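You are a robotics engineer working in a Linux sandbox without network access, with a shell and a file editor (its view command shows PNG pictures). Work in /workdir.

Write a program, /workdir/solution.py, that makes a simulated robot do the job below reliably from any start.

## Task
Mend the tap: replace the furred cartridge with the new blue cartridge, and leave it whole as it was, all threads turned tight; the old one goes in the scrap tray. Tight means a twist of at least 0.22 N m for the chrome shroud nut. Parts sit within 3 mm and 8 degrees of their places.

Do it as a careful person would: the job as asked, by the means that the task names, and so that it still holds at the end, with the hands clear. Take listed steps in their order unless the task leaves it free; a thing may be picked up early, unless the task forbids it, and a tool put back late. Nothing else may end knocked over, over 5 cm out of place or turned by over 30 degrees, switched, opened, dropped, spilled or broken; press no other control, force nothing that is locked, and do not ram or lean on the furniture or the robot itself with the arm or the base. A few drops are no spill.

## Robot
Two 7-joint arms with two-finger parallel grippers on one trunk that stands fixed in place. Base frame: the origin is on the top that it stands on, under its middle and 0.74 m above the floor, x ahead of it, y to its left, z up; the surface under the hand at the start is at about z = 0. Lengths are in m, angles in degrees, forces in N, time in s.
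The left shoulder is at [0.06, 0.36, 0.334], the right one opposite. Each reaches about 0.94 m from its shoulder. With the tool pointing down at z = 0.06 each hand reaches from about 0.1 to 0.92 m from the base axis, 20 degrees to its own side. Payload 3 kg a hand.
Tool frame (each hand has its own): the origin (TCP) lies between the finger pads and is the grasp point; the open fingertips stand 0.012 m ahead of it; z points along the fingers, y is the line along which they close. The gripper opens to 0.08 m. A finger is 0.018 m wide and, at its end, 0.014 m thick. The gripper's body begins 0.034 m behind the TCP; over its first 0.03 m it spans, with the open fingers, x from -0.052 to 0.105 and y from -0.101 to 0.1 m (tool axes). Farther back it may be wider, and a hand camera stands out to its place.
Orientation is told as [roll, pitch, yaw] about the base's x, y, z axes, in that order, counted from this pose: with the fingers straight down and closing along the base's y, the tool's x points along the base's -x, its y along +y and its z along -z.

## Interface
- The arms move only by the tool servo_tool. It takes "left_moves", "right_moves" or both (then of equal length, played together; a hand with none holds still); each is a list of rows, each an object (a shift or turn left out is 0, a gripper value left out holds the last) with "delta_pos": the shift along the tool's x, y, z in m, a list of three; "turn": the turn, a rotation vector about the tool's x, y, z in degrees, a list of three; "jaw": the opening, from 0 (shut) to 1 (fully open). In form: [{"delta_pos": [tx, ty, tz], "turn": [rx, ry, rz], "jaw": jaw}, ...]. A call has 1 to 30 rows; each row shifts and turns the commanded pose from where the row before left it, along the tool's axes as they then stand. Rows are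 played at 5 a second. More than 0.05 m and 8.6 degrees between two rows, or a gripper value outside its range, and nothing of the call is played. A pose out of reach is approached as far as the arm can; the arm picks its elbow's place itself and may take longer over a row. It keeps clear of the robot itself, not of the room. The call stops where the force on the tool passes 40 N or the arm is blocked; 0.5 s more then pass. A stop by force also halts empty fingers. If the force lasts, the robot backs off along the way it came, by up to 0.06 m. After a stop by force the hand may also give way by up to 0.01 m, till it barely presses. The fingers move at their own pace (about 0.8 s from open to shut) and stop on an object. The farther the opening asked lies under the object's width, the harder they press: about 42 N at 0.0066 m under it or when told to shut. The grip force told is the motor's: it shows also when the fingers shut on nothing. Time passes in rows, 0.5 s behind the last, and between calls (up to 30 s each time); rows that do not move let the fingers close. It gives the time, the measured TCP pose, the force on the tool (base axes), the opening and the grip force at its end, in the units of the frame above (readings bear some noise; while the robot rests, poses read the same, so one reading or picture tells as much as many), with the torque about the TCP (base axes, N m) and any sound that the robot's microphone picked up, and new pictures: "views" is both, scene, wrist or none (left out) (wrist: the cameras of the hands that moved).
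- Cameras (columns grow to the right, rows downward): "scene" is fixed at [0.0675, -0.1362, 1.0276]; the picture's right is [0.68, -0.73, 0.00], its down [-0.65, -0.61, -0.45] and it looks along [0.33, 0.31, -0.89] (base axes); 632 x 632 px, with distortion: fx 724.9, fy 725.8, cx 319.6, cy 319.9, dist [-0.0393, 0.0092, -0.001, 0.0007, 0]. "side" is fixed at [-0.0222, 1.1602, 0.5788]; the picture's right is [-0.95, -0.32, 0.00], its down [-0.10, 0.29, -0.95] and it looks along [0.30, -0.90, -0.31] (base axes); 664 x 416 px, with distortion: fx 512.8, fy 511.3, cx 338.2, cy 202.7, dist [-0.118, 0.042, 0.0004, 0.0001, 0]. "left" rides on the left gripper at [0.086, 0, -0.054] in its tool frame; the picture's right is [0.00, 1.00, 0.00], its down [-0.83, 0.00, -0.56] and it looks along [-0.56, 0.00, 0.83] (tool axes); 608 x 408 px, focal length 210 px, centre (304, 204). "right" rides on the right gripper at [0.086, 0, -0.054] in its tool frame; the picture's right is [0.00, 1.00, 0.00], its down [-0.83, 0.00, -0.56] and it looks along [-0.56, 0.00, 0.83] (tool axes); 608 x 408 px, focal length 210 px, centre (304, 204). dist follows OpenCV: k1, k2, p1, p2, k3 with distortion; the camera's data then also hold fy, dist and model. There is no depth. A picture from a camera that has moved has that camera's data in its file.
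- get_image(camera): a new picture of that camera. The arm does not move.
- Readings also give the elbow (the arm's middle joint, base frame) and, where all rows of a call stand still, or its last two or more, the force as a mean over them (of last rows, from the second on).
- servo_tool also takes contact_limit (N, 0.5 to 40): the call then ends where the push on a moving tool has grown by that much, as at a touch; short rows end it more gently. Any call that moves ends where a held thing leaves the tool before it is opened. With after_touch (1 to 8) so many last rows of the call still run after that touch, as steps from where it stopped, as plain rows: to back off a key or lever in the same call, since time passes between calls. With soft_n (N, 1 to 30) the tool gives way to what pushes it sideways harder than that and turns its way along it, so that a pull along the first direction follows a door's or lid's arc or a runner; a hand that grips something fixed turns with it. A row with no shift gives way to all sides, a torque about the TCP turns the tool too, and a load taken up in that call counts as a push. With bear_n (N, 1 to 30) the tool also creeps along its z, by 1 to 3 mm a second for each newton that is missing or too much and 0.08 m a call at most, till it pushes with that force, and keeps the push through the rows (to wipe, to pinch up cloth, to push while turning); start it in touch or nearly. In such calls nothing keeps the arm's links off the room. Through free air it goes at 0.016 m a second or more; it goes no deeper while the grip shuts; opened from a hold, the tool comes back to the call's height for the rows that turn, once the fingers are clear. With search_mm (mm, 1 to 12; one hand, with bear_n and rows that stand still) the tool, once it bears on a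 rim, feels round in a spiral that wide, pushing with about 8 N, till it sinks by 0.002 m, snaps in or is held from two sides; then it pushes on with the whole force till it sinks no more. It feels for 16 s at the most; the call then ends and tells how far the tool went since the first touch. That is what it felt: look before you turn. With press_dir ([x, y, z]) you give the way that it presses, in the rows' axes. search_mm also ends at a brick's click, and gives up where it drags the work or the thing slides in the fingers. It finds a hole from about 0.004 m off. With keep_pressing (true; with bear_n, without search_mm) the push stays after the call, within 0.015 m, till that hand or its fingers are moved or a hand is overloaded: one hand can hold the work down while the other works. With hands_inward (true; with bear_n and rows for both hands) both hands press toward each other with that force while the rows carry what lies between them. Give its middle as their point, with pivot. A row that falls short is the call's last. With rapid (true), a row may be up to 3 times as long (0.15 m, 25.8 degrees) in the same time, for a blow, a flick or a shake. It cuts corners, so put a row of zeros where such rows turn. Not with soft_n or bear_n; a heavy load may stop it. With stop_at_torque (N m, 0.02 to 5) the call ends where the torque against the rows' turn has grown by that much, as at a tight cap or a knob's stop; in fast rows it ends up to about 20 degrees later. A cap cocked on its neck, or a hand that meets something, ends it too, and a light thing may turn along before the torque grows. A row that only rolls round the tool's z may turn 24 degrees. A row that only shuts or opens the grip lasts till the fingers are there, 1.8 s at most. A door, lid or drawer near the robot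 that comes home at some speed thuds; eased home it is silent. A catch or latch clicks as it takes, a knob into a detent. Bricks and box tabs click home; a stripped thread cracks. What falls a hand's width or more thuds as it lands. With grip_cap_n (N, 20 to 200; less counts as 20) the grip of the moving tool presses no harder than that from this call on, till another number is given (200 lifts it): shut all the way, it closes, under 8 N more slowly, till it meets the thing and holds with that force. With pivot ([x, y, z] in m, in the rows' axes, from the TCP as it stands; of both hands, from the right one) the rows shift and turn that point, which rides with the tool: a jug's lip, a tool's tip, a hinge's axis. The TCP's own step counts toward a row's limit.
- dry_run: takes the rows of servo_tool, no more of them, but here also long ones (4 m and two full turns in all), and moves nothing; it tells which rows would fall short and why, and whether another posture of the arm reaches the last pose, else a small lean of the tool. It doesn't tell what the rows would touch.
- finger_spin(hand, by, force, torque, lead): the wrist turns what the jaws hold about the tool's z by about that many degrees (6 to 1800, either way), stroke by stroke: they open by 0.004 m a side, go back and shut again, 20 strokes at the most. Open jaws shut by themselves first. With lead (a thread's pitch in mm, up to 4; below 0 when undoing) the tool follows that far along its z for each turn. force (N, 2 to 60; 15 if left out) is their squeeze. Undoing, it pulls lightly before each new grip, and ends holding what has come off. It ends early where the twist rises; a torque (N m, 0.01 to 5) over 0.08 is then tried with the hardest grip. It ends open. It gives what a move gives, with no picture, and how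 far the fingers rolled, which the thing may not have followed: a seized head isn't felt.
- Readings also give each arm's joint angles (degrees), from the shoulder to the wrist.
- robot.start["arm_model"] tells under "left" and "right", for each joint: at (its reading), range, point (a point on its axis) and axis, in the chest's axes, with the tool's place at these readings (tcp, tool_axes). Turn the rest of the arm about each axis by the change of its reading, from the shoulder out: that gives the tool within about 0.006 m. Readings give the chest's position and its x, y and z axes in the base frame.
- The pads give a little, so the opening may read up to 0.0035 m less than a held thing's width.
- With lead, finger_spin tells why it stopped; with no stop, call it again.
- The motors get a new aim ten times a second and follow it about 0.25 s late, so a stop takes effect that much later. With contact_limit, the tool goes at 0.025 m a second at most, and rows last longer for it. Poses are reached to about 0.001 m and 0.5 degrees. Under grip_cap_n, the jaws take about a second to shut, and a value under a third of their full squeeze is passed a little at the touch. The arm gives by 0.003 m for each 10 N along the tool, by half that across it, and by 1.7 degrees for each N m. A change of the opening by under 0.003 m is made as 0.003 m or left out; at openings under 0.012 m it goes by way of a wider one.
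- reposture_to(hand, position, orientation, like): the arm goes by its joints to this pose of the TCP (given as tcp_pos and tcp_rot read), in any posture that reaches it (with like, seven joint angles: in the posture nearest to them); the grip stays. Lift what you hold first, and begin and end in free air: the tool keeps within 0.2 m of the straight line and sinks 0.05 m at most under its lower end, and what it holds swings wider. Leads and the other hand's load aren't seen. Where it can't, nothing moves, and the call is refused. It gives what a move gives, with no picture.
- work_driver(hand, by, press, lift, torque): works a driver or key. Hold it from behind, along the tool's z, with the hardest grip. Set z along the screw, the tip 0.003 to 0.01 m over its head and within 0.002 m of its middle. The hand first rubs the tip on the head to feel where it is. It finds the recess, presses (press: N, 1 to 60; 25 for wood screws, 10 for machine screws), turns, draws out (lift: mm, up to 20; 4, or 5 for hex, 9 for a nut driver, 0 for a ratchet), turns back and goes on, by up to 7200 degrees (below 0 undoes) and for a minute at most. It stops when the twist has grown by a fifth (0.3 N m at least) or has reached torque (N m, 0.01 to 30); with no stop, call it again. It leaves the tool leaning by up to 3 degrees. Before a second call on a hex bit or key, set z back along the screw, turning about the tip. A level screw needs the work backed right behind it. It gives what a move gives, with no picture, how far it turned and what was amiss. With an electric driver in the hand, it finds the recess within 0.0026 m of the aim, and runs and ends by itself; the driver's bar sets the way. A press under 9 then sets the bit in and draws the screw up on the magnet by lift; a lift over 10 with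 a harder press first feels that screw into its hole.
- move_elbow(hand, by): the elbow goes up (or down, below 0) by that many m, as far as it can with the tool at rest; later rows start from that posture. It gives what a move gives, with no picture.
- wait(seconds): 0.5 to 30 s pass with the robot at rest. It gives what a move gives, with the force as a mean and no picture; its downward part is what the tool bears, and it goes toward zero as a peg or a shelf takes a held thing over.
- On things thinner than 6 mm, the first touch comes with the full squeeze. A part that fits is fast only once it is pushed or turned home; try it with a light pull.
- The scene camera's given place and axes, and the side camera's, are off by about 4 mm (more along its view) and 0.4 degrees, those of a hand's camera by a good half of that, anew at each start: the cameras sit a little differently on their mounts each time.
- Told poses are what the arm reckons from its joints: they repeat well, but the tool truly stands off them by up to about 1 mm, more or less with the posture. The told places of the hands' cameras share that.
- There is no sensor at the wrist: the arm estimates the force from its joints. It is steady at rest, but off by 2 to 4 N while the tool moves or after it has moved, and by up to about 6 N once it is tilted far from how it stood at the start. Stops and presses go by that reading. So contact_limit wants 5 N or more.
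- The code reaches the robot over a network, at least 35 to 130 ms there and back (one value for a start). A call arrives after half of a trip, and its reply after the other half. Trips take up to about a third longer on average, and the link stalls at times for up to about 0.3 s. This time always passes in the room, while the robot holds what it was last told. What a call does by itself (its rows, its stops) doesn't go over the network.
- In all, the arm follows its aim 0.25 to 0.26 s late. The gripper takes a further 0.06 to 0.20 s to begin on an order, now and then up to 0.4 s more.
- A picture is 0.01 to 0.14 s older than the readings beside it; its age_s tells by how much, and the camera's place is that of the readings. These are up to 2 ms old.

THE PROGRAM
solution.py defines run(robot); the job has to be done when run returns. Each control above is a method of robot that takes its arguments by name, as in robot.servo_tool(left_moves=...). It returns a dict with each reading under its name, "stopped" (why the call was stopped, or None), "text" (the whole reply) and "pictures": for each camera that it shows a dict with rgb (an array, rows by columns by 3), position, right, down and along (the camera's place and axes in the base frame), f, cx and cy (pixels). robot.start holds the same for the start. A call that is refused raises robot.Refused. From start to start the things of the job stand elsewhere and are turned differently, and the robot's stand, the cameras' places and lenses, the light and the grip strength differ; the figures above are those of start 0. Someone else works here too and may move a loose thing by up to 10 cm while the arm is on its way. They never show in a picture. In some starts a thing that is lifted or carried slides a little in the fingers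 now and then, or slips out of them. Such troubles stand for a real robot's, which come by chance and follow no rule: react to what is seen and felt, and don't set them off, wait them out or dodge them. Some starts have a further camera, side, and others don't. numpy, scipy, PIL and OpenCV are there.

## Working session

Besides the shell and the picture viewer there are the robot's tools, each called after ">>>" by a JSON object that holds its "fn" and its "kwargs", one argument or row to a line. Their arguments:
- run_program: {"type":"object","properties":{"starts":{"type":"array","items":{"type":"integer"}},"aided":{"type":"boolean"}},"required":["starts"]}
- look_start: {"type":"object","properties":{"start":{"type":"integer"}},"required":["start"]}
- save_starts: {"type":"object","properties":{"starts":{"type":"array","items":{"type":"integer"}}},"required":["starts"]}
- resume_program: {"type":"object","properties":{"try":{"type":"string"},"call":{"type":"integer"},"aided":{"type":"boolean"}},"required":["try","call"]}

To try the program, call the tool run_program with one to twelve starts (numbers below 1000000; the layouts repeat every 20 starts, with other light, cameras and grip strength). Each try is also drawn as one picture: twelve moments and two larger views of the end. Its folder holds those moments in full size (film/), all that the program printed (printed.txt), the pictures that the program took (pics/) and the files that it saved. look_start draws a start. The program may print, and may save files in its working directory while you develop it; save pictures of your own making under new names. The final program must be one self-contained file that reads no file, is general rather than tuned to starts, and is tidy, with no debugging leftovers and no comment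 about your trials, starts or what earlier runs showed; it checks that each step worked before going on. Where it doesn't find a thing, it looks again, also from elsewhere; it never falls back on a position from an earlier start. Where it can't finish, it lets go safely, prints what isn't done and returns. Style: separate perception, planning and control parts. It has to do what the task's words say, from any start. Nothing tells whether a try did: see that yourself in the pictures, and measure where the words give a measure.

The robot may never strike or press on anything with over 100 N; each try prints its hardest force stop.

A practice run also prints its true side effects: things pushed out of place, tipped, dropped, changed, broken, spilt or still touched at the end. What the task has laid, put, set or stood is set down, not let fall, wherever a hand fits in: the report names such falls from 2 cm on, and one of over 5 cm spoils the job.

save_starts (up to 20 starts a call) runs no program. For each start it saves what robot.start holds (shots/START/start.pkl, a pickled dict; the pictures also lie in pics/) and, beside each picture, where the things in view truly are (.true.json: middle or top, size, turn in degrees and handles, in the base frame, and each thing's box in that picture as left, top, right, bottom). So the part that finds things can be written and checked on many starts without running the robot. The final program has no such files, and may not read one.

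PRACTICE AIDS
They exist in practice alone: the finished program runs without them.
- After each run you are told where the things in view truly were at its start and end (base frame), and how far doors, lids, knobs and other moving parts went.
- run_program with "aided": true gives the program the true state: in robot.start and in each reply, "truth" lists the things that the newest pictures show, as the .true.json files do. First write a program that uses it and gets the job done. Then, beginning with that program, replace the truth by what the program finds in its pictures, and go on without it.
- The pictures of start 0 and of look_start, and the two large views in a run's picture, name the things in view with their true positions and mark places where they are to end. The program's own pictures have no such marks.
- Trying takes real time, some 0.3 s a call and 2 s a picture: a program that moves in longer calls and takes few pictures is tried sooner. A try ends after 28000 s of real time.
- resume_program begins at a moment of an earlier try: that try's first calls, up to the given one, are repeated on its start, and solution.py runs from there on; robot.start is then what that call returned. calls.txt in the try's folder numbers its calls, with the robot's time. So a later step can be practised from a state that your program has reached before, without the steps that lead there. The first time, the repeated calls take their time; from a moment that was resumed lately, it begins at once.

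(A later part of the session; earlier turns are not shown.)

>>> {"fn": "run_program", "kwargs": {
  "starts": [69,70,71,72,73,74],
  "aided": true
}}

```text
start 69: the program ran to its end; ended at 699 s after 412 calls; force stops 0; side effects: none; picture: runs/050_start69/film.png
truly, at the start (base frame, m): blue cartridge middle [0.233, 0.045, 0.042], turned 122.0 degrees; chrome shroud nut middle [0.385, -0.03, 0.104], turned -90.0 degrees; white tap head middle [0.385, -0.03, 0.137], turned -90.0 degrees; scrap top [0.391, 0.134, 0.016], turned -142.0 degrees; pillar tap leaflet middle [0.614, 0.095, 0.133], turned -88.0 degrees; scrap tray middle [0.391, 0.134, 0.023], turned -142.0 degrees; tap parts board middle [0.355, 0.065, 0.006], turned -90.0 degrees; yellow t-shirt middle [0.437, -0.295, 0.022], its own corners (two of the hem, then the upper outer ends) [[0.386, -0.318, 0.003], [0.441, -0.289, 0.002], [0.469, -0.357, 0.001], [0.393, -0.18, 0.002]], the middle of its top edge [0.482, -0.26, 0.002], 22% lying open; pillar tap body middle [0.357, -0.03, 0.057], turned -90.0 degrees
truly, at the end (base frame, m): blue cartridge middle [0.233, 0.045, 0.042], turned 122.0 degrees; chrome shroud nut middle [0.189, 0.112, 0.015], turned 92.0 degrees; white tap head middle [0.173, -0.017, 0.015], turned 67.0 degrees; furred cartridge middle [0.27, 0.212, 0.026], turned 57.0 degrees; scrap top [0.391, 0.134, 0.016], turned -142.0 degrees; scrap tray middle [0.391, 0.134, 0.023], turned -142.0 degrees; tap parts board middle [0.355, 0.065, 0.006], turned -90.0 degrees; pillar tap body middle [0.357, -0.03, 0.057], turned -90.0 degrees; pillar tap leaflet middle [0.614, 0.095, 0.133], turned -88.0 degrees
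104 Trying again: INJECTED: the head slipped out.
412 Trying again: INJECTED: the furred cartridge slipped out.
460 Trying again: the furred cartridge can't be taken where it is.
496 Trying again: the furred cartridge can't be taken where it is.
524 Trying again: the furred cartridge can't be taken where it is.
565 Trying again: the furred cartridge isn't where it was.
599 Trying again: the furred cartridge can't be taken where it is.
629 Trying again: the furred cartridge can't be taken where it is.
683 Trying again: the furred cartridge doesn't come to rest there.
699 Not done: put the furred cartridge in the tray; put the blue cartridge in; put the shroud nut on; tighten the shroud nut; put the head on; press the head home; look the work over.

start 70: the program ran to its end; ended at 1774 s after 1016 calls; force stops 0; side effects: tp head was dropped, not set down; tp old was dropped, not set down; tp nut was dropped, not set down; picture: runs/050_start70/film.png
truly, at the start (base frame, m): blue cartridge middle [0.222, 0.321, 0.042], turned -162.0 degrees; chrome shroud nut middle [0.335, 0.17, 0.104], turned -90.0 degrees; white tap head middle [0.335, 0.17, 0.137], turned -90.0 degrees; scrap top [0.365, 0.375, 0.016], turned -90.0 degrees; scrap tray middle [0.365, 0.375, 0.023], turned -90.0 degrees; pillar tap leaflet middle [0.554, 0.272, 0.133], turned -91.0 degrees; pillar tap body middle [0.307, 0.17, 0.057], turned -90.0 degrees; tap parts board middle [0.305, 0.265, 0.006], turned -90.0 degrees; yellow t-shirt middle [0.387, -0.095, 0.022], its own corners (two of the hem, then the upper outer ends) [[0.337, -0.118, 0.003], [0.391, -0.089, 0.002], [0.419, -0.157, 0.001], [0.343, 0.02, 0.002]], the middle of its top edge [0.432, -0.06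, 0.002], 22% lying open
truly, at the end (base frame, m): blue cartridge middle [0.334, 0.17, 0.109], turned 157.0 degrees; chrome shroud nut middle [0.32, 0.161, 0.127], turned -49.0 degrees; white tap head middle [0.121, 0.112, 0.015], turned -28.0 degrees; furred cartridge middle [0.366, 0.364, 0.03], turned 52.0 degrees; scrap top [0.365, 0.375, 0.016], turned -90.0 degrees; pillar tap body middle [0.307, 0.17, 0.057], turned -90.0 degrees; tap parts board middle [0.305, 0.265, 0.006], turned -90.0 degrees; pillar tap leaflet middle [0.554, 0.272, 0.133], turned -91.0 degrees; scrap tray middle [0.365, 0.375, 0.023], turned -90.0 degrees; yellow t-shirt middle [0.387, -0.095, 0.022], its own corners (two of the hem, then the upper outer ends) [[0.337, -0.118, 0.003], [0.391, -0.089, 0.002], [0.419, -0.157, 0.001], [0.343, 0.02, 0.002]], the middle of its top edge [0.432, -0.06, 0.002], 22% lying open
148 Trying again: INJECTED: the head slipped out.
250 Trying again: the hand was stopped on its way.
430 Trying again: INJECTED: the shroud nut slipped out.
1225 Trying again: INJECTED: the furred cartridge slipped out.
1340 Trying again: INJECTED: the blue cartridge slipped out.
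1556 Trying again: INJECTED: the shroud nut slipped out.
1588 Trying again: the blue cartridge isn't to be seen on the tap.
1620 Trying again: the blue cartridge isn't to be seen on the tap.
1652 Trying again: the blue cartridge isn't to be seen on the tap.
1684 Trying again: the blue cartridge isn't to be seen on the tap.
1713 Trying again: the blue cartridge isn't to be seen on the tap.
1742 Trying again: the blue cartridge isn't to be seen on the tap.
1774 Trying again: the blue cartridge isn't to be seen on the tap.
1774 Not done: put the shroud nut on; tighten the shroud nut; put the head on; press the head home; look the work over.

start 71: the program ran to its end; ended at 1165 s after 620 calls; force stops 0; side effects: none; picture: runs/050_start71/film.png
truly, at the start (base frame, m): blue cartridge middle [0.173, 0.065, 0.014], turned -91.0 degrees; chrome shroud nut middle [0.385, -0.03, 0.104], turned -90.0 degrees; white tap head middle [0.385, -0.03, 0.137], turned -90.0 degrees; scrap top [0.351, 0.149, 0.016], turned -178.0 degrees; pillar tap leaflet middle [0.604, 0.076, 0.133], turned -90.0 degrees; scrap tray middle [0.351, 0.149, 0.023], turned -178.0 degrees; yellow t-shirt middle [0.437, -0.295, 0.022], its own corners (two of the hem, then the upper outer ends) [[0.386, -0.318, 0.003], [0.441, -0.289, 0.002], [0.469, -0.357, 0.001], [0.393, -0.18, 0.002]], the middle of its top edge [0.482, -0.26, 0.002], 22% lying open; tap parts board middle [0.355, 0.065, 0.006], turned -90.0 degrees; pillar tap body middle [0.357, -0.03, 0.057], turned -90.0 degrees
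truly, at the end (base frame, m): blue cartridge middle [0.386, -0.03, 0.108], turned 121.0 degrees; chrome shroud nut middle [0.386, -0.03, 0.104], turned -5.0 degrees; white tap head middle [0.386, -0.03, 0.137], turned -91.0 degrees; furred cartridge middle [0.354, 0.152, 0.046], turned -76.0 degrees; scrap top [0.352, 0.153, 0.016], turned 179.0 degrees; scrap tray middle [0.352, 0.153, 0.023], turned 179.0 degrees; tap parts board middle [0.355, 0.065, 0.006], turned -90.0 degrees; pillar tap body middle [0.358, -0.03, 0.057], turned -90.0 degrees; pillar tap leaflet middle [0.604, 0.076, 0.133], turned -90.0 degrees
208 Trying again: INJECTED: the head slipped out.
542 Trying again: INJECTED: the blue cartridge slipped out.
962 Trying again: INJECTED: the head slipped out.
1165 The tap is mended.

start 72: the program ran to its end; ended at 2696 s after 1514 calls; force stops 0; side effects: none; picture: runs/050_start72/film.png
truly, at the start (base frame, m): blue cartridge middle [0.171, 0.087, 0.014], turned -94.0 degrees; chrome shroud nut middle [0.385, -0.03, 0.104], turned -90.0 degrees; white tap head middle [0.385, -0.03, 0.137], turned -90.0 degrees; scrap top [0.382, 0.155, 0.016], turned -13.0 degrees; pillar tap leaflet middle [0.605, 0.09, 0.133], turned -90.0 degrees; yellow t-shirt middle [0.437, -0.295, 0.022], its own corners (two of the hem, then the upper outer ends) [[0.386, -0.318, 0.003], [0.441, -0.289, 0.002], [0.469, -0.357, 0.001], [0.393, -0.18, 0.002]], the middle of its top edge [0.482, -0.26, 0.002], 22% lying open; scrap tray middle [0.382, 0.155, 0.023], turned -13.0 degrees; tap parts board middle [0.355, 0.065, 0.006], turned -90.0 degrees; folded green t-shirt middle [0.435, -0.56, 0.031], turned -89.0 degrees; folded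 blue t-shirt middle [0.445, -0.556, 0.01], turned -91.0 degrees
truly, at the end (base frame, m): blue cartridge middle [0.384, -0.029, 0.108], turned -38.0 degrees; chrome shroud nut middle [0.498, 0.091, 0.032], turned 180.0 degrees; white tap head middle [0.306, 0.045, 0.027], turned -135.0 degrees; furred cartridge middle [0.383, 0.155, 0.046], turned -77.0 degrees; scrap top [0.382, 0.156, 0.016], turned -12.0 degrees; scrap tray middle [0.382, 0.156, 0.023], turned -12.0 degrees; tap parts board middle [0.355, 0.065, 0.006], turned -90.0 degrees; pillar tap leaflet middle [0.607, 0.09, 0.133], turned -90.0 degrees; pillar tap body middle [0.357, -0.03, 0.057], turned -90.0 degrees
173 Trying again: INJECTED: the head slipped out.
492 Trying again: INJECTED: the shroud nut slipped out.
597 Trying again: the fingers didn't get the shroud nut.
917 Trying again: the shroud nut isn't where it was.
1227 Trying again: the shroud nut can't be taken where it is.
1523 Trying again: the shroud nut isn't where it was.
1848 Trying again: the shroud nut isn't where it was.
2368 Trying again: the shroud nut isn't where it was.
2693 Trying again: the shroud nut isn't where it was.
2696 Not done: put the shroud nut on; tighten the shroud nut; put the head on; press the head home; look the work over.

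start 73: the program ran to its end; ended at 2391 s after 1376 calls; force stops 0; side effects: tp new on the floor; picture: runs/050_start73/film.png
truly, at the start (base frame, m): blue cartridge middle [0.238, 0.058, 0.042], turned -165.0 degrees; chrome shroud nut middle [0.385, -0.03, 0.104], turned -90.0 degrees; white tap head middle [0.385, -0.03, 0.137], turned -90.0 degrees; scrap top [0.415, 0.175, 0.016], turned -90.0 degrees; pillar tap leaflet middle [0.613, 0.069, 0.133], turned -89.0 degrees; yellow t-shirt middle [0.437, -0.295, 0.022], its own corners (two of the hem, then the upper outer ends) [[0.387, -0.318, 0.003], [0.441, -0.289, 0.002], [0.469, -0.357, 0.001], [0.393, -0.18, 0.002]], the middle of its top edge [0.482, -0.26, 0.002], 22% lying open; scrap tray middle [0.415, 0.175, 0.023], turned -90.0 degrees; pillar tap body middle [0.357, -0.03, 0.057], turned -90.0 degrees; tap parts board middle [0.355, 0.065, 0.006], turned -90.0 degrees
truly, at the end (base frame, m): blue cartridge middle [0.775, 0.682, -0.726], turned 84.0 degrees; chrome shroud nut middle [0.194, -0.027, 0.015], turned 171.0 degrees; white tap head middle [0.389, -0.189, 0.017], turned -144.0 degrees; furred cartridge middle [0.417, 0.175, 0.046], turned -84.0 degrees; scrap top [0.415, 0.175, 0.016], turned -90.0 degrees; pillar tap body middle [0.357, -0.03, 0.057], turned -90.0 degrees; tap parts board middle [0.355, 0.065, 0.006], turned -90.0 degrees; pillar tap leaflet middle [0.613, 0.069, 0.133], turned -89.0 degrees; scrap tray middle [0.415, 0.175, 0.023], turned -90.0 degrees; yellow t-shirt middle [0.436, -0.296, 0.022], its own corners (two of the hem, then the upper outer ends) [[0.385, -0.319, 0.004], [0.441, -0.289, 0.002], [0.469, -0.357, 0.001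], [0.389, -0.184, 0.001]], the middle of its top edge [0.482, -0.26, 0.002], 22% lying open
103 Trying again: INJECTED: the head slipped out.
324 Trying again: INJECTED: the shroud nut slipped out.
544 Trying again: the shroud nut isn't where it was.
588 Trying again: the shroud nut isn't where it was.
633 Trying again: the shroud nut isn't where it was.
811 Trying again: the shroud nut slipped out of the fingers.
1263 Trying again: INJECTED: the blue cartridge slipped out.
1423 Trying again: the blue cartridge isn't to be found.
1590 Trying again: the blue cartridge isn't to be found.
1755 Trying again: the blue cartridge isn't to be found.
1907 Trying again: the blue cartridge isn't to be found.
2066 Trying again: the blue cartridge isn't to be found.
2232 Trying again: the blue cartridge isn't to be found.
2391 Trying again: the blue cartridge isn't to be found.
2391 Not done: put the blue cartridge in; put the shroud nut on; tighten the shroud nut; put the head on; press the head home; look the work over.

start 74: the program ran to its end; ended at 692 s after 423 calls; force stops 0; side effects: none; picture: runs/050_start74/film.png
truly, at the start (base frame, m): blue cartridge middle [0.258, 0.231, 0.042], turned -99.0 degrees; chrome shroud nut middle [0.385, 0.12, 0.104], turned -90.0 degrees; white tap head middle [0.385, 0.12, 0.137], turned -90.0 degrees; scrap top [0.415, 0.325, 0.016], turned -90.0 degrees; pillar tap leaflet middle [0.61, 0.195, 0.133], turned -93.0 degrees; pillar tap body middle [0.357, 0.12, 0.057], turned -90.0 degrees; yellow t-shirt middle [0.437, -0.145, 0.022], its own corners (two of the hem, then the upper outer ends) [[0.387, -0.168, 0.003], [0.441, -0.139, 0.002], [0.469, -0.207, 0.001], [0.393, -0.03, 0.002]],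 the middle of its top edge [0.482, -0.11, 0.002], 22% lying open; tap parts board middle [0.355, 0.215, 0.006], turned -90.0 degrees; scrap tray middle [0.415, 0.325, 0.023], turned -90.0 degrees
truly, at the end (base frame, m): blue cartridge middle [0.397, 0.112, 0.116], turned -118.0 degrees; chrome shroud nut middle [0.188, 0.122, 0.015], turned 91.0 degrees; white tap head middle [0.23, -0.007, 0.015], turned 51.0 degrees; furred cartridge middle [0.406, 0.315, 0.046], turned -84.0 degrees; scrap top [0.415, 0.325, 0.016], turned -90.0 degrees; pillar tap body middle [0.357, 0.12, 0.057], turned -90.0 degrees; tap parts board middle [0.355, 0.215, 0.006], turned -90.0 degrees; pillar tap leaflet middle [0.61, 0.195, 0.133], turned -93.0 degrees; scrap tray middle [0.415, 0.325, 0.023], turned -90.0 degrees; yellow t-shirt middle [0.437, -0.145, 0.022], its own corners (two of the hem, then the upper outer ends) [[0.387, -0.168, 0.003], [0.441, -0.139, 0.002], [0.469, -0.207, 0.001], [0.393, -0.03, 0.002]], the middle of its top edge [0.482, -0.11, 0.002], 22% lying open
100 Trying again: INJECTED: the head slipped out.
344 Trying again: INJECTED: the shroud nut slipped out.
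484 Trying again: INJECTED: the blue cartridge slipped out.
516 Trying again: the empty bore isn't to be seen on the tap.
545 Trying again: the empty bore isn't to be seen on the tap.
576 Trying again: the empty bore isn't to be seen on the tap.
604 Trying again: the empty bore isn't to be seen on the tap.
634 Trying again: the empty bore isn't to be seen on the tap.
664 Trying again: the empty bore isn't to be seen on the tap.
692 Trying again: the empty bore isn't to be seen on the tap.
692 Not done: put the blue cartridge in; put the shroud nut on; tighten the shroud nut; put the head on; press the head home; look the work over.
```

```bash
cd /workdir/dev; wc -l p*.py; cat p0_head.py; cat mk.sh wrap.py drop2.py
```

```text
  105 p0_head.py
  353 p1_perception.py
  418 p2_planning.py
  694 p3_control.py
    1 per.py
 1571 total
"""Mend the tap: head off, shroud nut off, furred cartridge into the scrap tray,
blue cartridge in, nut tight, head pressed home.

The right hand does the work and finds everything with its own camera.
Lengths are in metres, angles in degrees, places in the base frame.
"""
from collections import defaultdict
from contextlib import suppress
from dataclasses import dataclass, field, replace
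from functools import cache
from itertools import islice, product

import cv2
import numpy as np
from scipy.optimize import least_squares
from scipy.spatial.transform import Rotation

# ======================================================================
# Geometry and the sizes of things
# ======================================================================

UP = np.array([0.0, 0.0, 1.0])
EAST, NORTH = np.eye(3)[:2]

BOARD_SIZE, BOARD_TOP = (0.26, 0.38), 0.012
PLATE_SIZE, PLATE_TOP = (0.11, 0.15), 0.034        # the tap's foot
SPOUT_SIZE, SPOUT_TOP = (0.108, 0.02), 0.083
TRAY_SIZE, TRAY_FLOOR, TRAY_RIM = (0.12, 0.10), 0.016, 0.034
TAP_RADIUS, TAP_TOP = 0.026, 0.151
THREAD_PITCH = 0.0015


def unit(v):
    return v / np.maximum(np.linalg.norm(v, axis=-1, keepdims=True), 1e-9)


def wrap(angle, period=360.0):
    return (angle + period / 2) % period - period / 2


def heading(v):
    return np.degrees(np.arctan2(v[..., 1], v[..., 0]))


def direction(yaw):
    a = np.radians(yaw)
    return np.stack([np.cos(a), np.sin(a), np.zeros_like(a)], -1)


def apart(p, q):
    """Distance as seen from above."""
    return np.hypot(p[..., 0] - q[..., 0], p[..., 1] - q[..., 1])


def at_height(p, z):
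    p = np.array(p, float)
    p[..., 2] = z
    return p


def grid(*axes):
    return np.stack(np.meshgrid(*axes, indexing="ij"), -1).reshape(-1, len(axes))


def square_of_points(centre, reach, step):
    side = np.arange(-reach, reach + 1e-9, step)
    return centre + grid(side, side, [0.0])


CELL = 0.003
MAP = grid(-0.1 + CELL * np.arange(300), -0.5 + CELL * np.arange(400), [0.0]).reshape(300, 400, 3)


def on_map(cells, points):
    """What the cells of a map of the table hold under these points."""
    index = np.rint((points[..., :2] - MAP[0, 0, :2]) / CELL).astype(int)
    return cells[index[..., 0].clip(0, len(MAP) - 1), index[..., 1].clip(0, MAP.shape[1] - 1)]


@dataclass(frozen=True)
class Pose:
    """Where a round part is: its middle, the way its top points, and how well that fits the pictures."""
    centre: np.ndarray
    axis: np.ndarray = field(default_factory=UP.copy)
    score: float = 0.0

    @property
    def lean(self):
        return float(np.degrees(np.arccos(np.clip(self.axis[2], -1, 1))))


@dataclass(frozen=True)
class Rectangle:
    centre: np.ndarray
    yaw: float
    size: tuple

    def local(self, p):
        return (p - self.centre) @ direction(self.yaw + np.array([0.0, 90.0])).T

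    def outside(self, p):
        """How far p lies outside, seen from above; negative inside."""
        return (np.abs(self.local(p)) - np.array(self.size) / 2).max(-1)


#!/bin/bash
# mk.sh [extra files]: builds ../solution.py
cd /workdir/dev
{ cat p0_head.py; echo; cat p1_perception.py; echo; cat p2_planning.py; echo; cat p3_control.py; for f in "$@"; do cat $f; done; } > ../solution.py
python3 -c "import ast;ast.parse(open('/workdir/solution.py').read())" && wc -l ../solution.py


# ---------------- dev wrapper ----------------
import pickle, builtins, traceback, time, functools
np.set_printoptions(precision=1, suppress=True, linewidth=200)
LOG = open('log.txt', 'w'); SHOTS = []; TRUTH = {}; CTX = []; F = [None]
NAMES = {HEAD: 'white tap head', NUT: 'chrome shroud nut', OLD: 'furred cartridge', NEW: 'blue cartridge'}
def now(): return F[0].arm.reply['t'] if F[0] else 0
def log(*a): LOG.write(f"{now():6.1f} " + ' ' * len(CTX) + ' '.join(str(x) for x in a) + '\n'); LOG.flush()
def print(*a): log('>>', *a); builtins.print(f'{now():.0f}', *a)
def err(part, pose):
    x = TRUTH.get(NAMES.get(part))
    s = f"{part.name} at {pose.centre*1000} lean {pose.lean:.0f} score {pose.score:.2f}"
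    return s + (f" err {(pose.centre - x['centre'])*1000} tilt {x['tilt']}" if x else '')
def show(x):
    if isinstance(x, Part): return x.name
    if isinstance(x, Hold): return x.part.name
    if isinstance(x, Stance): return f"<{x.at*1000} y{x.yaw:.0f} t{x.tilt:.0f}>"
    if isinstance(x, (float, np.floating)): return f'{x:.4f}'
    if isinstance(x, (bool, np.bool_, int)): return str(x)
    return '.'
def trace(cls, name, pre=False, post=True):
    f = getattr(cls, name)
    def g(self, *a, **k):
        head = name + '(' + ','.join(show(x) for x in a) + ')'
        if pre: log(head)
        CTX.append(head)
        try: r = f(self, *a, **k)
        finally: CTX.pop()
        if post:
            A = F[0].arm
            log(head, '->', show(r), show(A.stance), 'w', round(float(A.read('width')) * 1000, 1), 'F', A.read('contact_force'), 'Tz', A.read('wrist_torque')[2])
        return r
    setattr(cls, name, g)
for n in 'take_off scrap put_on tighten press_head look_over rearrange rake recover set_down seat unscrew take_loose take_from_tap'.split(): trace(Fitter, n, True, False)
for n in 'survey sight_tap sight_tray examine examine_tap locate clings get_bearings'.split(): trace(Lookout, n, False, False)
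for n in 'touch_top wring'.split(): trace(Fitter, n)
for n in 'feel_down shut_on roll rock'.split(): trace(Arm, n)
def spy(name, fmt):
    f = globals()[name]
    def g(*a, **k):
        t = time.process_time(); r = f(*a, **k); s = fmt(r, *a)
        if s: log(name, CTX[-1].split('(')[0] if CTX else '', s, f'[{time.process_time()-t:.1f}s]' * (time.process_time() - t > 1))
        return r
    globals()[name] = g
def tap_err(p):
    x = TRUTH.get('pillar tap body')
    return (p - np.array(x['centre']) - 0.0275 * direction(x['yaw'] + 90.))[:2] * 1000 if x else ''
spy('fit_on_tap', lambda r, part, views, *a: len(views) > 1 and (err(part, r) if part is not BORE else f'bore {r.score:.2f} err {tap_err(r.centre)}'))
spy('fit_loose', lambda r, part, *a: (not CTX or 'examine(' not in CTX[-1] or part.name in CTX[-1] or r[0].score > 0.25) and err(part, r[0]) + ' next ' + str([(round(x.lean), round(x.score, 2)) for x in r[1:3]]))
spy('fit_again', lambda r, part, *a: err(part, r))
spy('fit_askew', lambda r, part, v, p: 0 < p.score < r.score - 0.05 and err(part, r))
spy('fit_perched', lambda r, part, *a: err(part, r))
spy('fit_slide', lambda r, part, v, c: f"{r:.4f} true {c[2] - TRUTH[NAMES[part]]['centre'][2] if NAMES[part] in TRUTH else ''}")
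spy('lobe_yaw', lambda r, *a: f"{a[0].name} err {wrap(r - TRUTH.get(NAMES[a[0]], {}).get('yaw', 0) - 180 / a[0].lobes, 360 / a[0].lobes)}")
spy('calibrate', lambda r, *a: f"{r[0]*1000} err {tap_err(r[1])}")
spy('find_rectangle', lambda r, v, c, size, h: 'None' if r is None else size == TRAY_SIZE and 'scrap tray' in TRUTH and f"tray err {(r.centre - TRUTH['scrap tray']['centre'])[:2]*1000} {wrap(r.yaw - TRUTH['scrap tray']['yaw'], 180):.0f}")
GOALS = ['']
_reaches = Arm.reaches
def reaches(self, goals, heights): GOALS[0] = ''.join(show(g) for g in [self.aim] + goals); return _reaches(self, goals, heights)
Arm.reaches = reaches
class Proxy:
    def __init__(s, robot): s.r = robot; s.start = robot.start; s.Refused = robot.Refused; s.no = 0
    def __getattr__(s, k): return getattr(s.r, k)
    def get_image(s, camera):
        r = s.r.get_image(camera=camera); p = r['pictures'][camera]; A = F[0].arm
        T = {x['name']: x for x in r.get('truth') or []}; TRUTH.update(T)
        d = {k: v for k, v in p.items() if k != 'rgb'}
        d.update(png=cv2.imencode('.webp', p['rgb'][:, :, ::-1], [cv2.IMWRITE_WEBP_QUALITY, 97])[1], tag='/'.join(CTX), tcp=A.stance.at, rot=A.axes, truth=T, t=now(), mount=F[0].lookout.mount)
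        d['q'] = A.read('joint angles'); SHOTS.append(d); return r
    def reposture_to(s, **k):
        q = F[0].arm.read('joint angles'); r = s.r.reposture_to(**k); log('reposture', q, '->', np.array(r['right_joint angles']), r['stopped']); return r
    def dry_run(s, **k):
        r = s.r.dry_run(**k)
        if 'every row is in reach' not in r['text']: log('dry', GOALS[0], r['text'][28:130].replace('\n', ' '))
        return r
    def servo_tool(s, **k):
        r = s.r.servo_tool(**k)
        n = [x[:130] for x in r['text'].split('\n') if not x.startswith(('left_', 'right_', 'chest', 't:', 'stops so')) and 'joints allow' not in x and not ('as much as was asked' in x and k.get('contact_limit') != 10)]
        if n and not (k.get('contact_limit') == 6 and len(n) == 1 and r['stopped'] and 'left the' not in r['text']): log('note', np.array(r['right_tcp_pos']) * 1000, n)
        return r
FAULTS = {}
def run(robot):
    try:
        F[0] = Fitter(Proxy(robot))
        if 'inject' in globals(): inject(F[0])
        F[0].mend()
    except SystemError: pass
    except Exception: builtins.print(traceback.format_exc()[-900:]); log(traceback.format_exc())
    finally:
        pickle.dump(SHOTS, open('shots.pkl', 'wb')); log('pictures', len(SHOTS), 'cpu', round(time.process_time()))

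def inject(f):
    A = f.arm; rng = np.random.default_rng(int(abs(A.robot.start['right_tcp_pos'][0]) * 1e4 + np.asarray(A.robot.start['pictures']['right']['rgb']).sum() % 1000))
    done = set(); servo = A.servo; when = {}
    def lossy(rows, **k):
        key = A.hold and (A.hold.part.name, CTX[0])
        if key and key not in done and not k and not any('rearrange' in c for c in CTX):
            r = when.setdefault(key, rng.uniform(0.0, 0.11) if rng.random() < 0.6 else -1)
            at, R = A.aim.at.copy(), A.aim_axes.copy()
            for i, row in enumerate(rows[:27]):
                if not row: continue
                d0 = apart(at, f.layout.tap); at = at + R @ row.get('delta_pos', np.zeros(3)); R = R @ Rotation.from_rotvec(row.get('turn', [0, 0, 0]), degrees=True).as_matrix()
                if (d0 - r) * (apart(at, f.layout.tap) - r) < 0:
                    done.add(key); hold, A.hold = A.hold, None
                    servo(rows[:i] + [dict(row, jaw=min(1, (2 * hold.part.radius + 0.01) / 0.08))] + rows[i + 1:i + 2])
                    log('DROP', key, show(A.stance)); servo([{}] * 3)
                    A.resync(); raise Mishap(f'INJECTED: the {hold.part.name} slipped out')
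        return servo(rows, **k)
    A.servo = lossy
```

```bash
cd /workdir/dev; sed -n 1,330p p3_control.py
```

```text
# ======================================================================
# Control
# ======================================================================

HOVER = 0.06                              # over a grasp, where the hand takes a last look
SURVEY_HEIGHT, SAFE_HEIGHT = 0.38, 0.2
LEFT_REST = Stance(np.array([0.27, 0.72, 0.42]), 50.0)
TIGHT = 0.5                               # N m as the arm reads it, which covers that reading's error
ATTEMPTS = 8
NUT_HOLD = Hold.from_above(NUT)
GOES_ON = {BORE: (OLD, NEW), OLD: (NUT,), NEW: (NUT,), NUT: (HEAD,), HEAD: ()}


class Mishap(Exception):
    """A step went wrong; another attempt may do better."""


class NoView(Mishap):
    """The hand's camera can't be brought to see a place."""


class Cramped(Mishap):
    """The hand can't get at a part where it is."""


class Arm:
    """Moves one hand, and notices when it loses what it holds."""

    def __init__(self, robot, side):
        self.robot, self.side, self.reply = robot, side, robot.start
        self.opening = FULL_OPENING
        self.hold = None
        self.barred = []            # stances at which something was in the way
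        self.resync()

    def read(self, name):
        return np.array(self.reply[f"{self.side}_{name}"])

    @property
    def axes(self):
        return Rotation.from_euler("xyz", self.read("tcp_rot"), degrees=True).as_matrix() @ attitude(0, 0)

    @property
    def stance(self):
        at, (x, y, z) = self.read("tcp_pos"), self.axes.T
        return Stance(at, unwound(heading(y) - 90, at), np.degrees(np.arctan2(x[2], -z[2])))

    @property
    def height(self):
        return float(self.read("tcp_pos")[2])

    def resync(self):
        """Rows count from the pose last commanded; after a stop that is the measured one."""
        self.aim, self.aim_axes = self.stance, self.axes
        self.doubt = 1.0            # how much of the next error counts as an error of the aim

    def servo(self, rows, **options):
        """Play the rows; tells whether they ran to their end."""
        for first in range(0, len(rows), 30):
            try:
                self.reply = self.robot.servo_tool(**{f"{self.side}_moves": rows[first:first + 30]}, **options)
            except self.robot.Refused as refusal:
                self.resync()
                raise Mishap(f"a move was refused ({refusal})") from refusal
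            if self.hold and (self.read("width") < 0.004 or "left the tool" in self.reply["text"]):
                part, self.hold = self.hold.part, None
                self.resync()
                raise Mishap(f"the {part.name} slipped out of the fingers")
            if self.reply["stopped"] or "out of reach" in self.reply["text"]:
                self.resync()
                return False
        return True

    def rows(self, route, step, turn):
        """Rows from the commanded pose along the route, with a still one at each corner."""
        rows, start, at, axes = [], self.aim, self.aim.at, self.aim_axes
        for goal in route:
            count = int(max(np.linalg.norm(goal.at - start.at) / step,
                            np.hypot(goal.yaw - start.yaw, goal.tilt - start.tilt) / turn)) + 1
            for stance in (start.toward(goal, (i + 1) / count) for i in range(count)):
                rows.append({"delta_pos": ((stance.at - at) @ axes).tolist(),
                             "turn": Rotation.from_matrix(axes.T @ stance.axes).as_rotvec(degrees=True).tolist()})
                at, axes = stance.at, stance.axes
            rows.append({})
            start = goal
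        return rows

    def go(self, *route, step=0.03, **options):
        """Move in straight lines through these stances; tells whether the hand got there."""
        if not self.servo(self.rows(route, step, 7.5), **options):
            return False
        self.aim = route[-1].toward(self.stance, self.doubt)
        self.aim_axes = self.aim.axes @ Rotation.from_rotvec(
            self.doubt * Rotation.from_matrix(self.aim.axes.T @ self.axes).as_rotvec()).as_matrix()
        self.doubt = 0.3
        return True

    def reach_round(self, part, stance):
        """Lower the open fingers gently round the part."""
        if not self.go(stance, step=0.005, contact_limit=10):
            self.barred.append(stance)
            raise Mishap(f"the fingers met something on their way to the {part.name}")

    def rise(self, z, step=0.02):
        if self.aim.at[2] < z and not self.go(self.aim.at_height(z), step=step) and self.reply["stopped"]:
            raise Mishap("the hand can't rise")

    def roll(self, by, rise=0.0, step=20.0, **options):
        """Turn the upright hand about its own axis; tells whether it turned all the way."""
        count = int(np.ceil(abs(by) / step))
        if not self.servo([{"turn": [0, 0, -by / count], "delta_pos": [0, 0, -rise / count]}] * count, **options):
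            return False
        self.aim = Stance(self.aim.at + rise * UP, self.aim.yaw + by, self.aim.tilt)
        self.aim_axes = self.aim_axes @ Rotation.from_euler("z", -by, degrees=True).as_matrix()
        return True

    def rock(self, touch):
        """Press lightly down from that stance, and tip the hand to and fro."""
        for tip in (0, 9, -9, 0):
            self.go(replace(touch.shifted(-0.005 * UP), tilt=touch.tilt + tip), step=0.004)

    def straighten(self):
        """The elbow drifts aside as the hand goes to and fro; bring it back on top, high over everything."""
        if self.hold is None and abs(self.read("joint angles")[2]) > 40:
            self.rise(SURVEY_HEIGHT, step=0.04)
            bearing = heading(self.aim.at - OWN_SHOULDER)
            with suppress(self.robot.Refused):
                self.reply = self.robot.reposture_to(
                    hand=self.side, position=self.read("tcp_pos").tolist(), orientation=self.read("tcp_rot").tolist(),
                    like=[float(angle) for angle in (bearing, 0, 0, 120, 0, 55, bearing - self.aim.yaw)])
                self.resync()

    def open(self, opening=None):
        """Let go: open the fingers that far, or as far as they were before they shut."""
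        self.hold, self.opening = None, opening or self.opening
        if abs(self.read("width") - self.opening) > 0.003:
            self.servo([{"jaw": self.opening / FULL_OPENING}])

    def shut_on(self, hold):
        """Shut the fingers, and check by their opening that they have the part in that way."""
        self.servo([{"jaw": 0.0}])
        width = self.read("width") + 0.001
        if not (width > 0.02 if hold.askew else abs(width - hold.width) < 0.004):
            raise Mishap(f"the fingers didn't get the {hold.part.name}")

    def pulls_free(self):
        """Whether what the fingers grip follows a light pull upward."""
        before = self.height
        return self.go(self.aim.shifted(0.003 * UP)) and self.height > before + 0.002

    def route(self, goals, heights):
        route = [self.aim]
        for goal in goals:
            route += plan_route(route[-1], goal, heights, self.hold)
        return route[1:]

    def reaches(self, goals, heights):
        """Whether the arm can go to these stances, one after the other."""
        if any(goal.like(stance) for goal in goals for stance in self.barred):
            return False
        rows = [row for row in self.rows(self.route(goals, heights), 0.4, 60.0) if row]
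        try:
            return "every row is in reach" in self.robot.dry_run(**{f"{self.side}_moves": rows})["text"]
        except self.robot.Refused:
            return False

    def first_in_reach(self, goals, heights):
        return next((goal for goal in islice(goals, 30) if self.reaches([goal], heights)), None)

    def travel(self, goal, heights):
        """Go to the stance over everything in the way, and settle there."""
        route = self.route([goal], heights)
        for _ in range(2):
            if not self.go(*route):
                raise Mishap("the hand was stopped on its way")
            twist = Rotation.from_matrix(goal.axes.T @ self.axes).magnitude()
            if np.linalg.norm(self.stance.at - goal.at) < 0.0015 and twist < np.radians(1.0):
                return
            self.resync()
            route = [goal]

    def feel_down(self, z, beyond):
        """Sink until a touch that is expected at height z; tells whether there was one."""
        goal, last = self.aim.at_height(z - beyond), np.inf
        while not self.go(goal, step=0.0025, contact_limit=6):
            if not self.reply["stopped"]:
                raise Mishap("the hand can't reach down")
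            if self.height < z + 0.002 or last - self.height < 0.001:
                return True
            last = self.height
        return False


class Lookout:
    """Takes the hand's camera to where it is needed, and keeps the layout up to date."""

    def __init__(self, arm):
        self.arm, self.mount, self.layout = arm, np.zeros(6), None
        self.swing = 0.0            # added to all viewing directions, to look from elsewhere
        self.mishap_at = None       # where the hand was when something last went wrong

    def view(self, rows=ROWS_ABOVE_FINGERS):
        side = self.arm.side
        return View(self.arm.robot.get_image(camera=side)["pictures"][side], self.mount, rows)

    def look_at(self, point, height, turns):
        """Views of the point, with the hand at that height and turned that far from the middle of its range."""
        heights = self.layout.heights() if self.layout else np.zeros(MAP.shape[:2])
        yaws = sorted(unwound(mid_yaw(point) + self.swing + np.array(turns, float), point))
        views = []
        self.arm.straighten()
        for yaw in yaws if self.arm.aim.yaw < np.mean(yaws) else yaws[::-1]:
            stance = self.arm.first_in_reach(plan_looks(point, height, yaw, heights), heights)
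            if stance:
                self.arm.travel(stance, heights)
                views.append(self.view())
        if not views:
            raise NoView("there is no place to look from")
        return views

    def survey(self):
        """Look over the whole work place for the board, the tray and free room."""
        old = self.layout
        centre = old.board.centre if old else np.array([0.34, 0.1, 0.0])
        views = self.look_at(at_height(centre, BOARD_TOP), SURVEY_HEIGHT, (-105, -15, 75))
        board = find_rectangle(views, board_colour, BOARD_SIZE, BOARD_TOP)
        tray = find_rectangle(views, tray_colour, TRAY_SIZE, TRAY_RIM - 0.004)
        if board is None or tray is None:
            raise Mishap("the board and the tray aren't both to be seen")
        if old:
            old.board, old.tray, old.plain = board, tray, find_plain(views, board)
            for part, pose in list(old.loose.items()):
                if fit_again(part, views, pose, 0.006).score < LIKENESS / 2:
                    old.lift(part)
                else:
                    old.lay(part, pose)
        else:
            head = max((fit_on_tap(HEAD, [view], board.centre, 0.2) for view in views), key=lambda fit: fit.score)
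            if head.score < LIKENESS:
                raise Mishap("the tap isn't to be seen")
            self.layout = Layout(board, tray, at_height(head.centre, 0.0), find_plain(views, board),
                                 [BORE, OLD, NUT, HEAD])
        return views

    def get_bearings(self):
        """Find the tap and calibrate the camera on it; gives the heading of a lobe of its head."""
        views = self.survey()
        close = self.look_at(at_height(self.layout.tap, TAP_TOP), SAFE_HEIGHT, (-135, -45, 45, 135))
        self.mount, self.layout.tap = calibrate(views + close, self.layout.tap)
        return lobe_yaw(HEAD, close, Pose(at_height(self.layout.tap, HEAD.seat)))

    def tap_views(self, height=SAFE_HEIGHT):
        return self.look_at(at_height(self.layout.tap, self.layout.stack[-1].shoulder), height, (-90, 90))

    def sight_tap(self):
        """Check that the tap shows the part it should, and take its place anew; gives that part's pose and the views."""
        layout, part = self.layout, self.layout.stack[-1]
        for height, reach in ((SAFE_HEIGHT, 0.01), (0.3, 0.11), (SAFE_HEIGHT, 0.01)):
            views = self.tap_views(height)
            pose = fit_on_tap(part, views, layout.tap, reach, np.arange(0, part.proud + 1e-4, 0.0015))
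            if pose.score > LIKENESS:
                layout.tap = at_height(pose.centre, 0.0)
                if height == SAFE_HEIGHT:
                    return pose, views
        raise Mishap(f"the {part.name} isn't to be seen on the tap")

    def sight_tray(self):
        views = self.look_at(at_height(self.layout.tray.centre, TRAY_RIM), SAFE_HEIGHT, (-45,))
        tray = find_rectangle(views, tray_colour, TRAY_SIZE, TRAY_RIM - 0.002)
        if tray is None:
            raise Mishap("the tray isn't where it was")
        self.layout.tray = tray

    def examine(self, part, near):
        """Look closely for the loose part near that place; gives the best fit and the views."""
        views = self.look_at(near, near[2] + 0.1, (-60, 60))
        places = self.layout.resting_places(square_of_points(near, 0.03, 0.003))
        fits = {kind: fit_loose(kind, views, *places, 5)[0] for kind in (HEAD, NUT, OLD, NEW)}
        pose, askew = fits[part], fit_askew(part, views, fits[part])
        if askew.score > max(pose.score, LIKENESS) + 0.08:
            pose = askew
        if any(fit.score > pose.score and apart(fit.centre, pose.centre) < 0.015 for fit in fits.values()):
            return replace(pose, score=0.0), views
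        known = self.layout.loose.get(part)
        as_left = known and apart(known.centre, pose.centre) < 0.004 and known.axis @ pose.axis > 0.9
        return replace(pose, score=pose.score + (0.15 if as_left else 0.0)), views

    def examine_tap(self, part):
        """Look for a lost part on the tap, in its place or askew; gives the best fit and the views."""
        layout, views = self.layout, self.tap_views()
        if part in GOES_ON[layout.stack[-1]]:
            pose = fit_on_tap(part, views, layout.tap, 0.008, np.arange(0, 0.028, 0.002))
            if pose.score > LIKENESS:
                layout.mount(part)
                return pose, views
        pose = fit_perched(part, views, at_height(layout.tap, layout.stack[-1].shoulder + 0.02))
        return replace(pose, score=pose.score - 0.05), views       # the tap itself fits a little

    def search(self, part, centre):
        """Look round that centre for the part, then closely at the two likeliest places."""
        views = self.look_at(at_height(centre, BOARD_TOP), SAFE_HEIGHT, (-120, 0, 120))
        tried = []
        for guess in fit_loose(part, views, *self.layout.hiding_places(centre), 16):
            if len(tried) < 2 and guess.score > 0.6 * LIKENESS and all(apart(guess.centre, p) > 0.025 for p in tried):
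                tried.append(guess.centre)
                yield self.examine(part, guess.centre)

    def sightings(self, part):
        """Fits of the loose part with their views, from where it was last to all over the work place."""
        layout, known = self.layout, self.layout.loose.get(part)
        last_place = known.centre if known else layout.board.centre if self.mishap_at is None else self.mishap_at
        if known and apart(known.centre, layout.tap) > TAP_RADIUS:
            yield self.examine(part, known.centre)
        layout.lift(part)
        if apart(last_place, layout.tap) < 0.08:
            yield self.examine_tap(part)
        for centre in layout.search_centres(last_place):
            with suppress(NoView):
                yield from self.search(part, centre)
        yield self.examine_tap(part)

    def locate(self, part):
        """Find the part wherever it now is; gives its pose and the close views of it."""
        if part in self.layout.stack:
            return self.sight_tap()
        finds = []
        for pose, views in self.sightings(part):
            if part in self.layout.stack:
                return pose, views
            finds.append((pose, views))
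```

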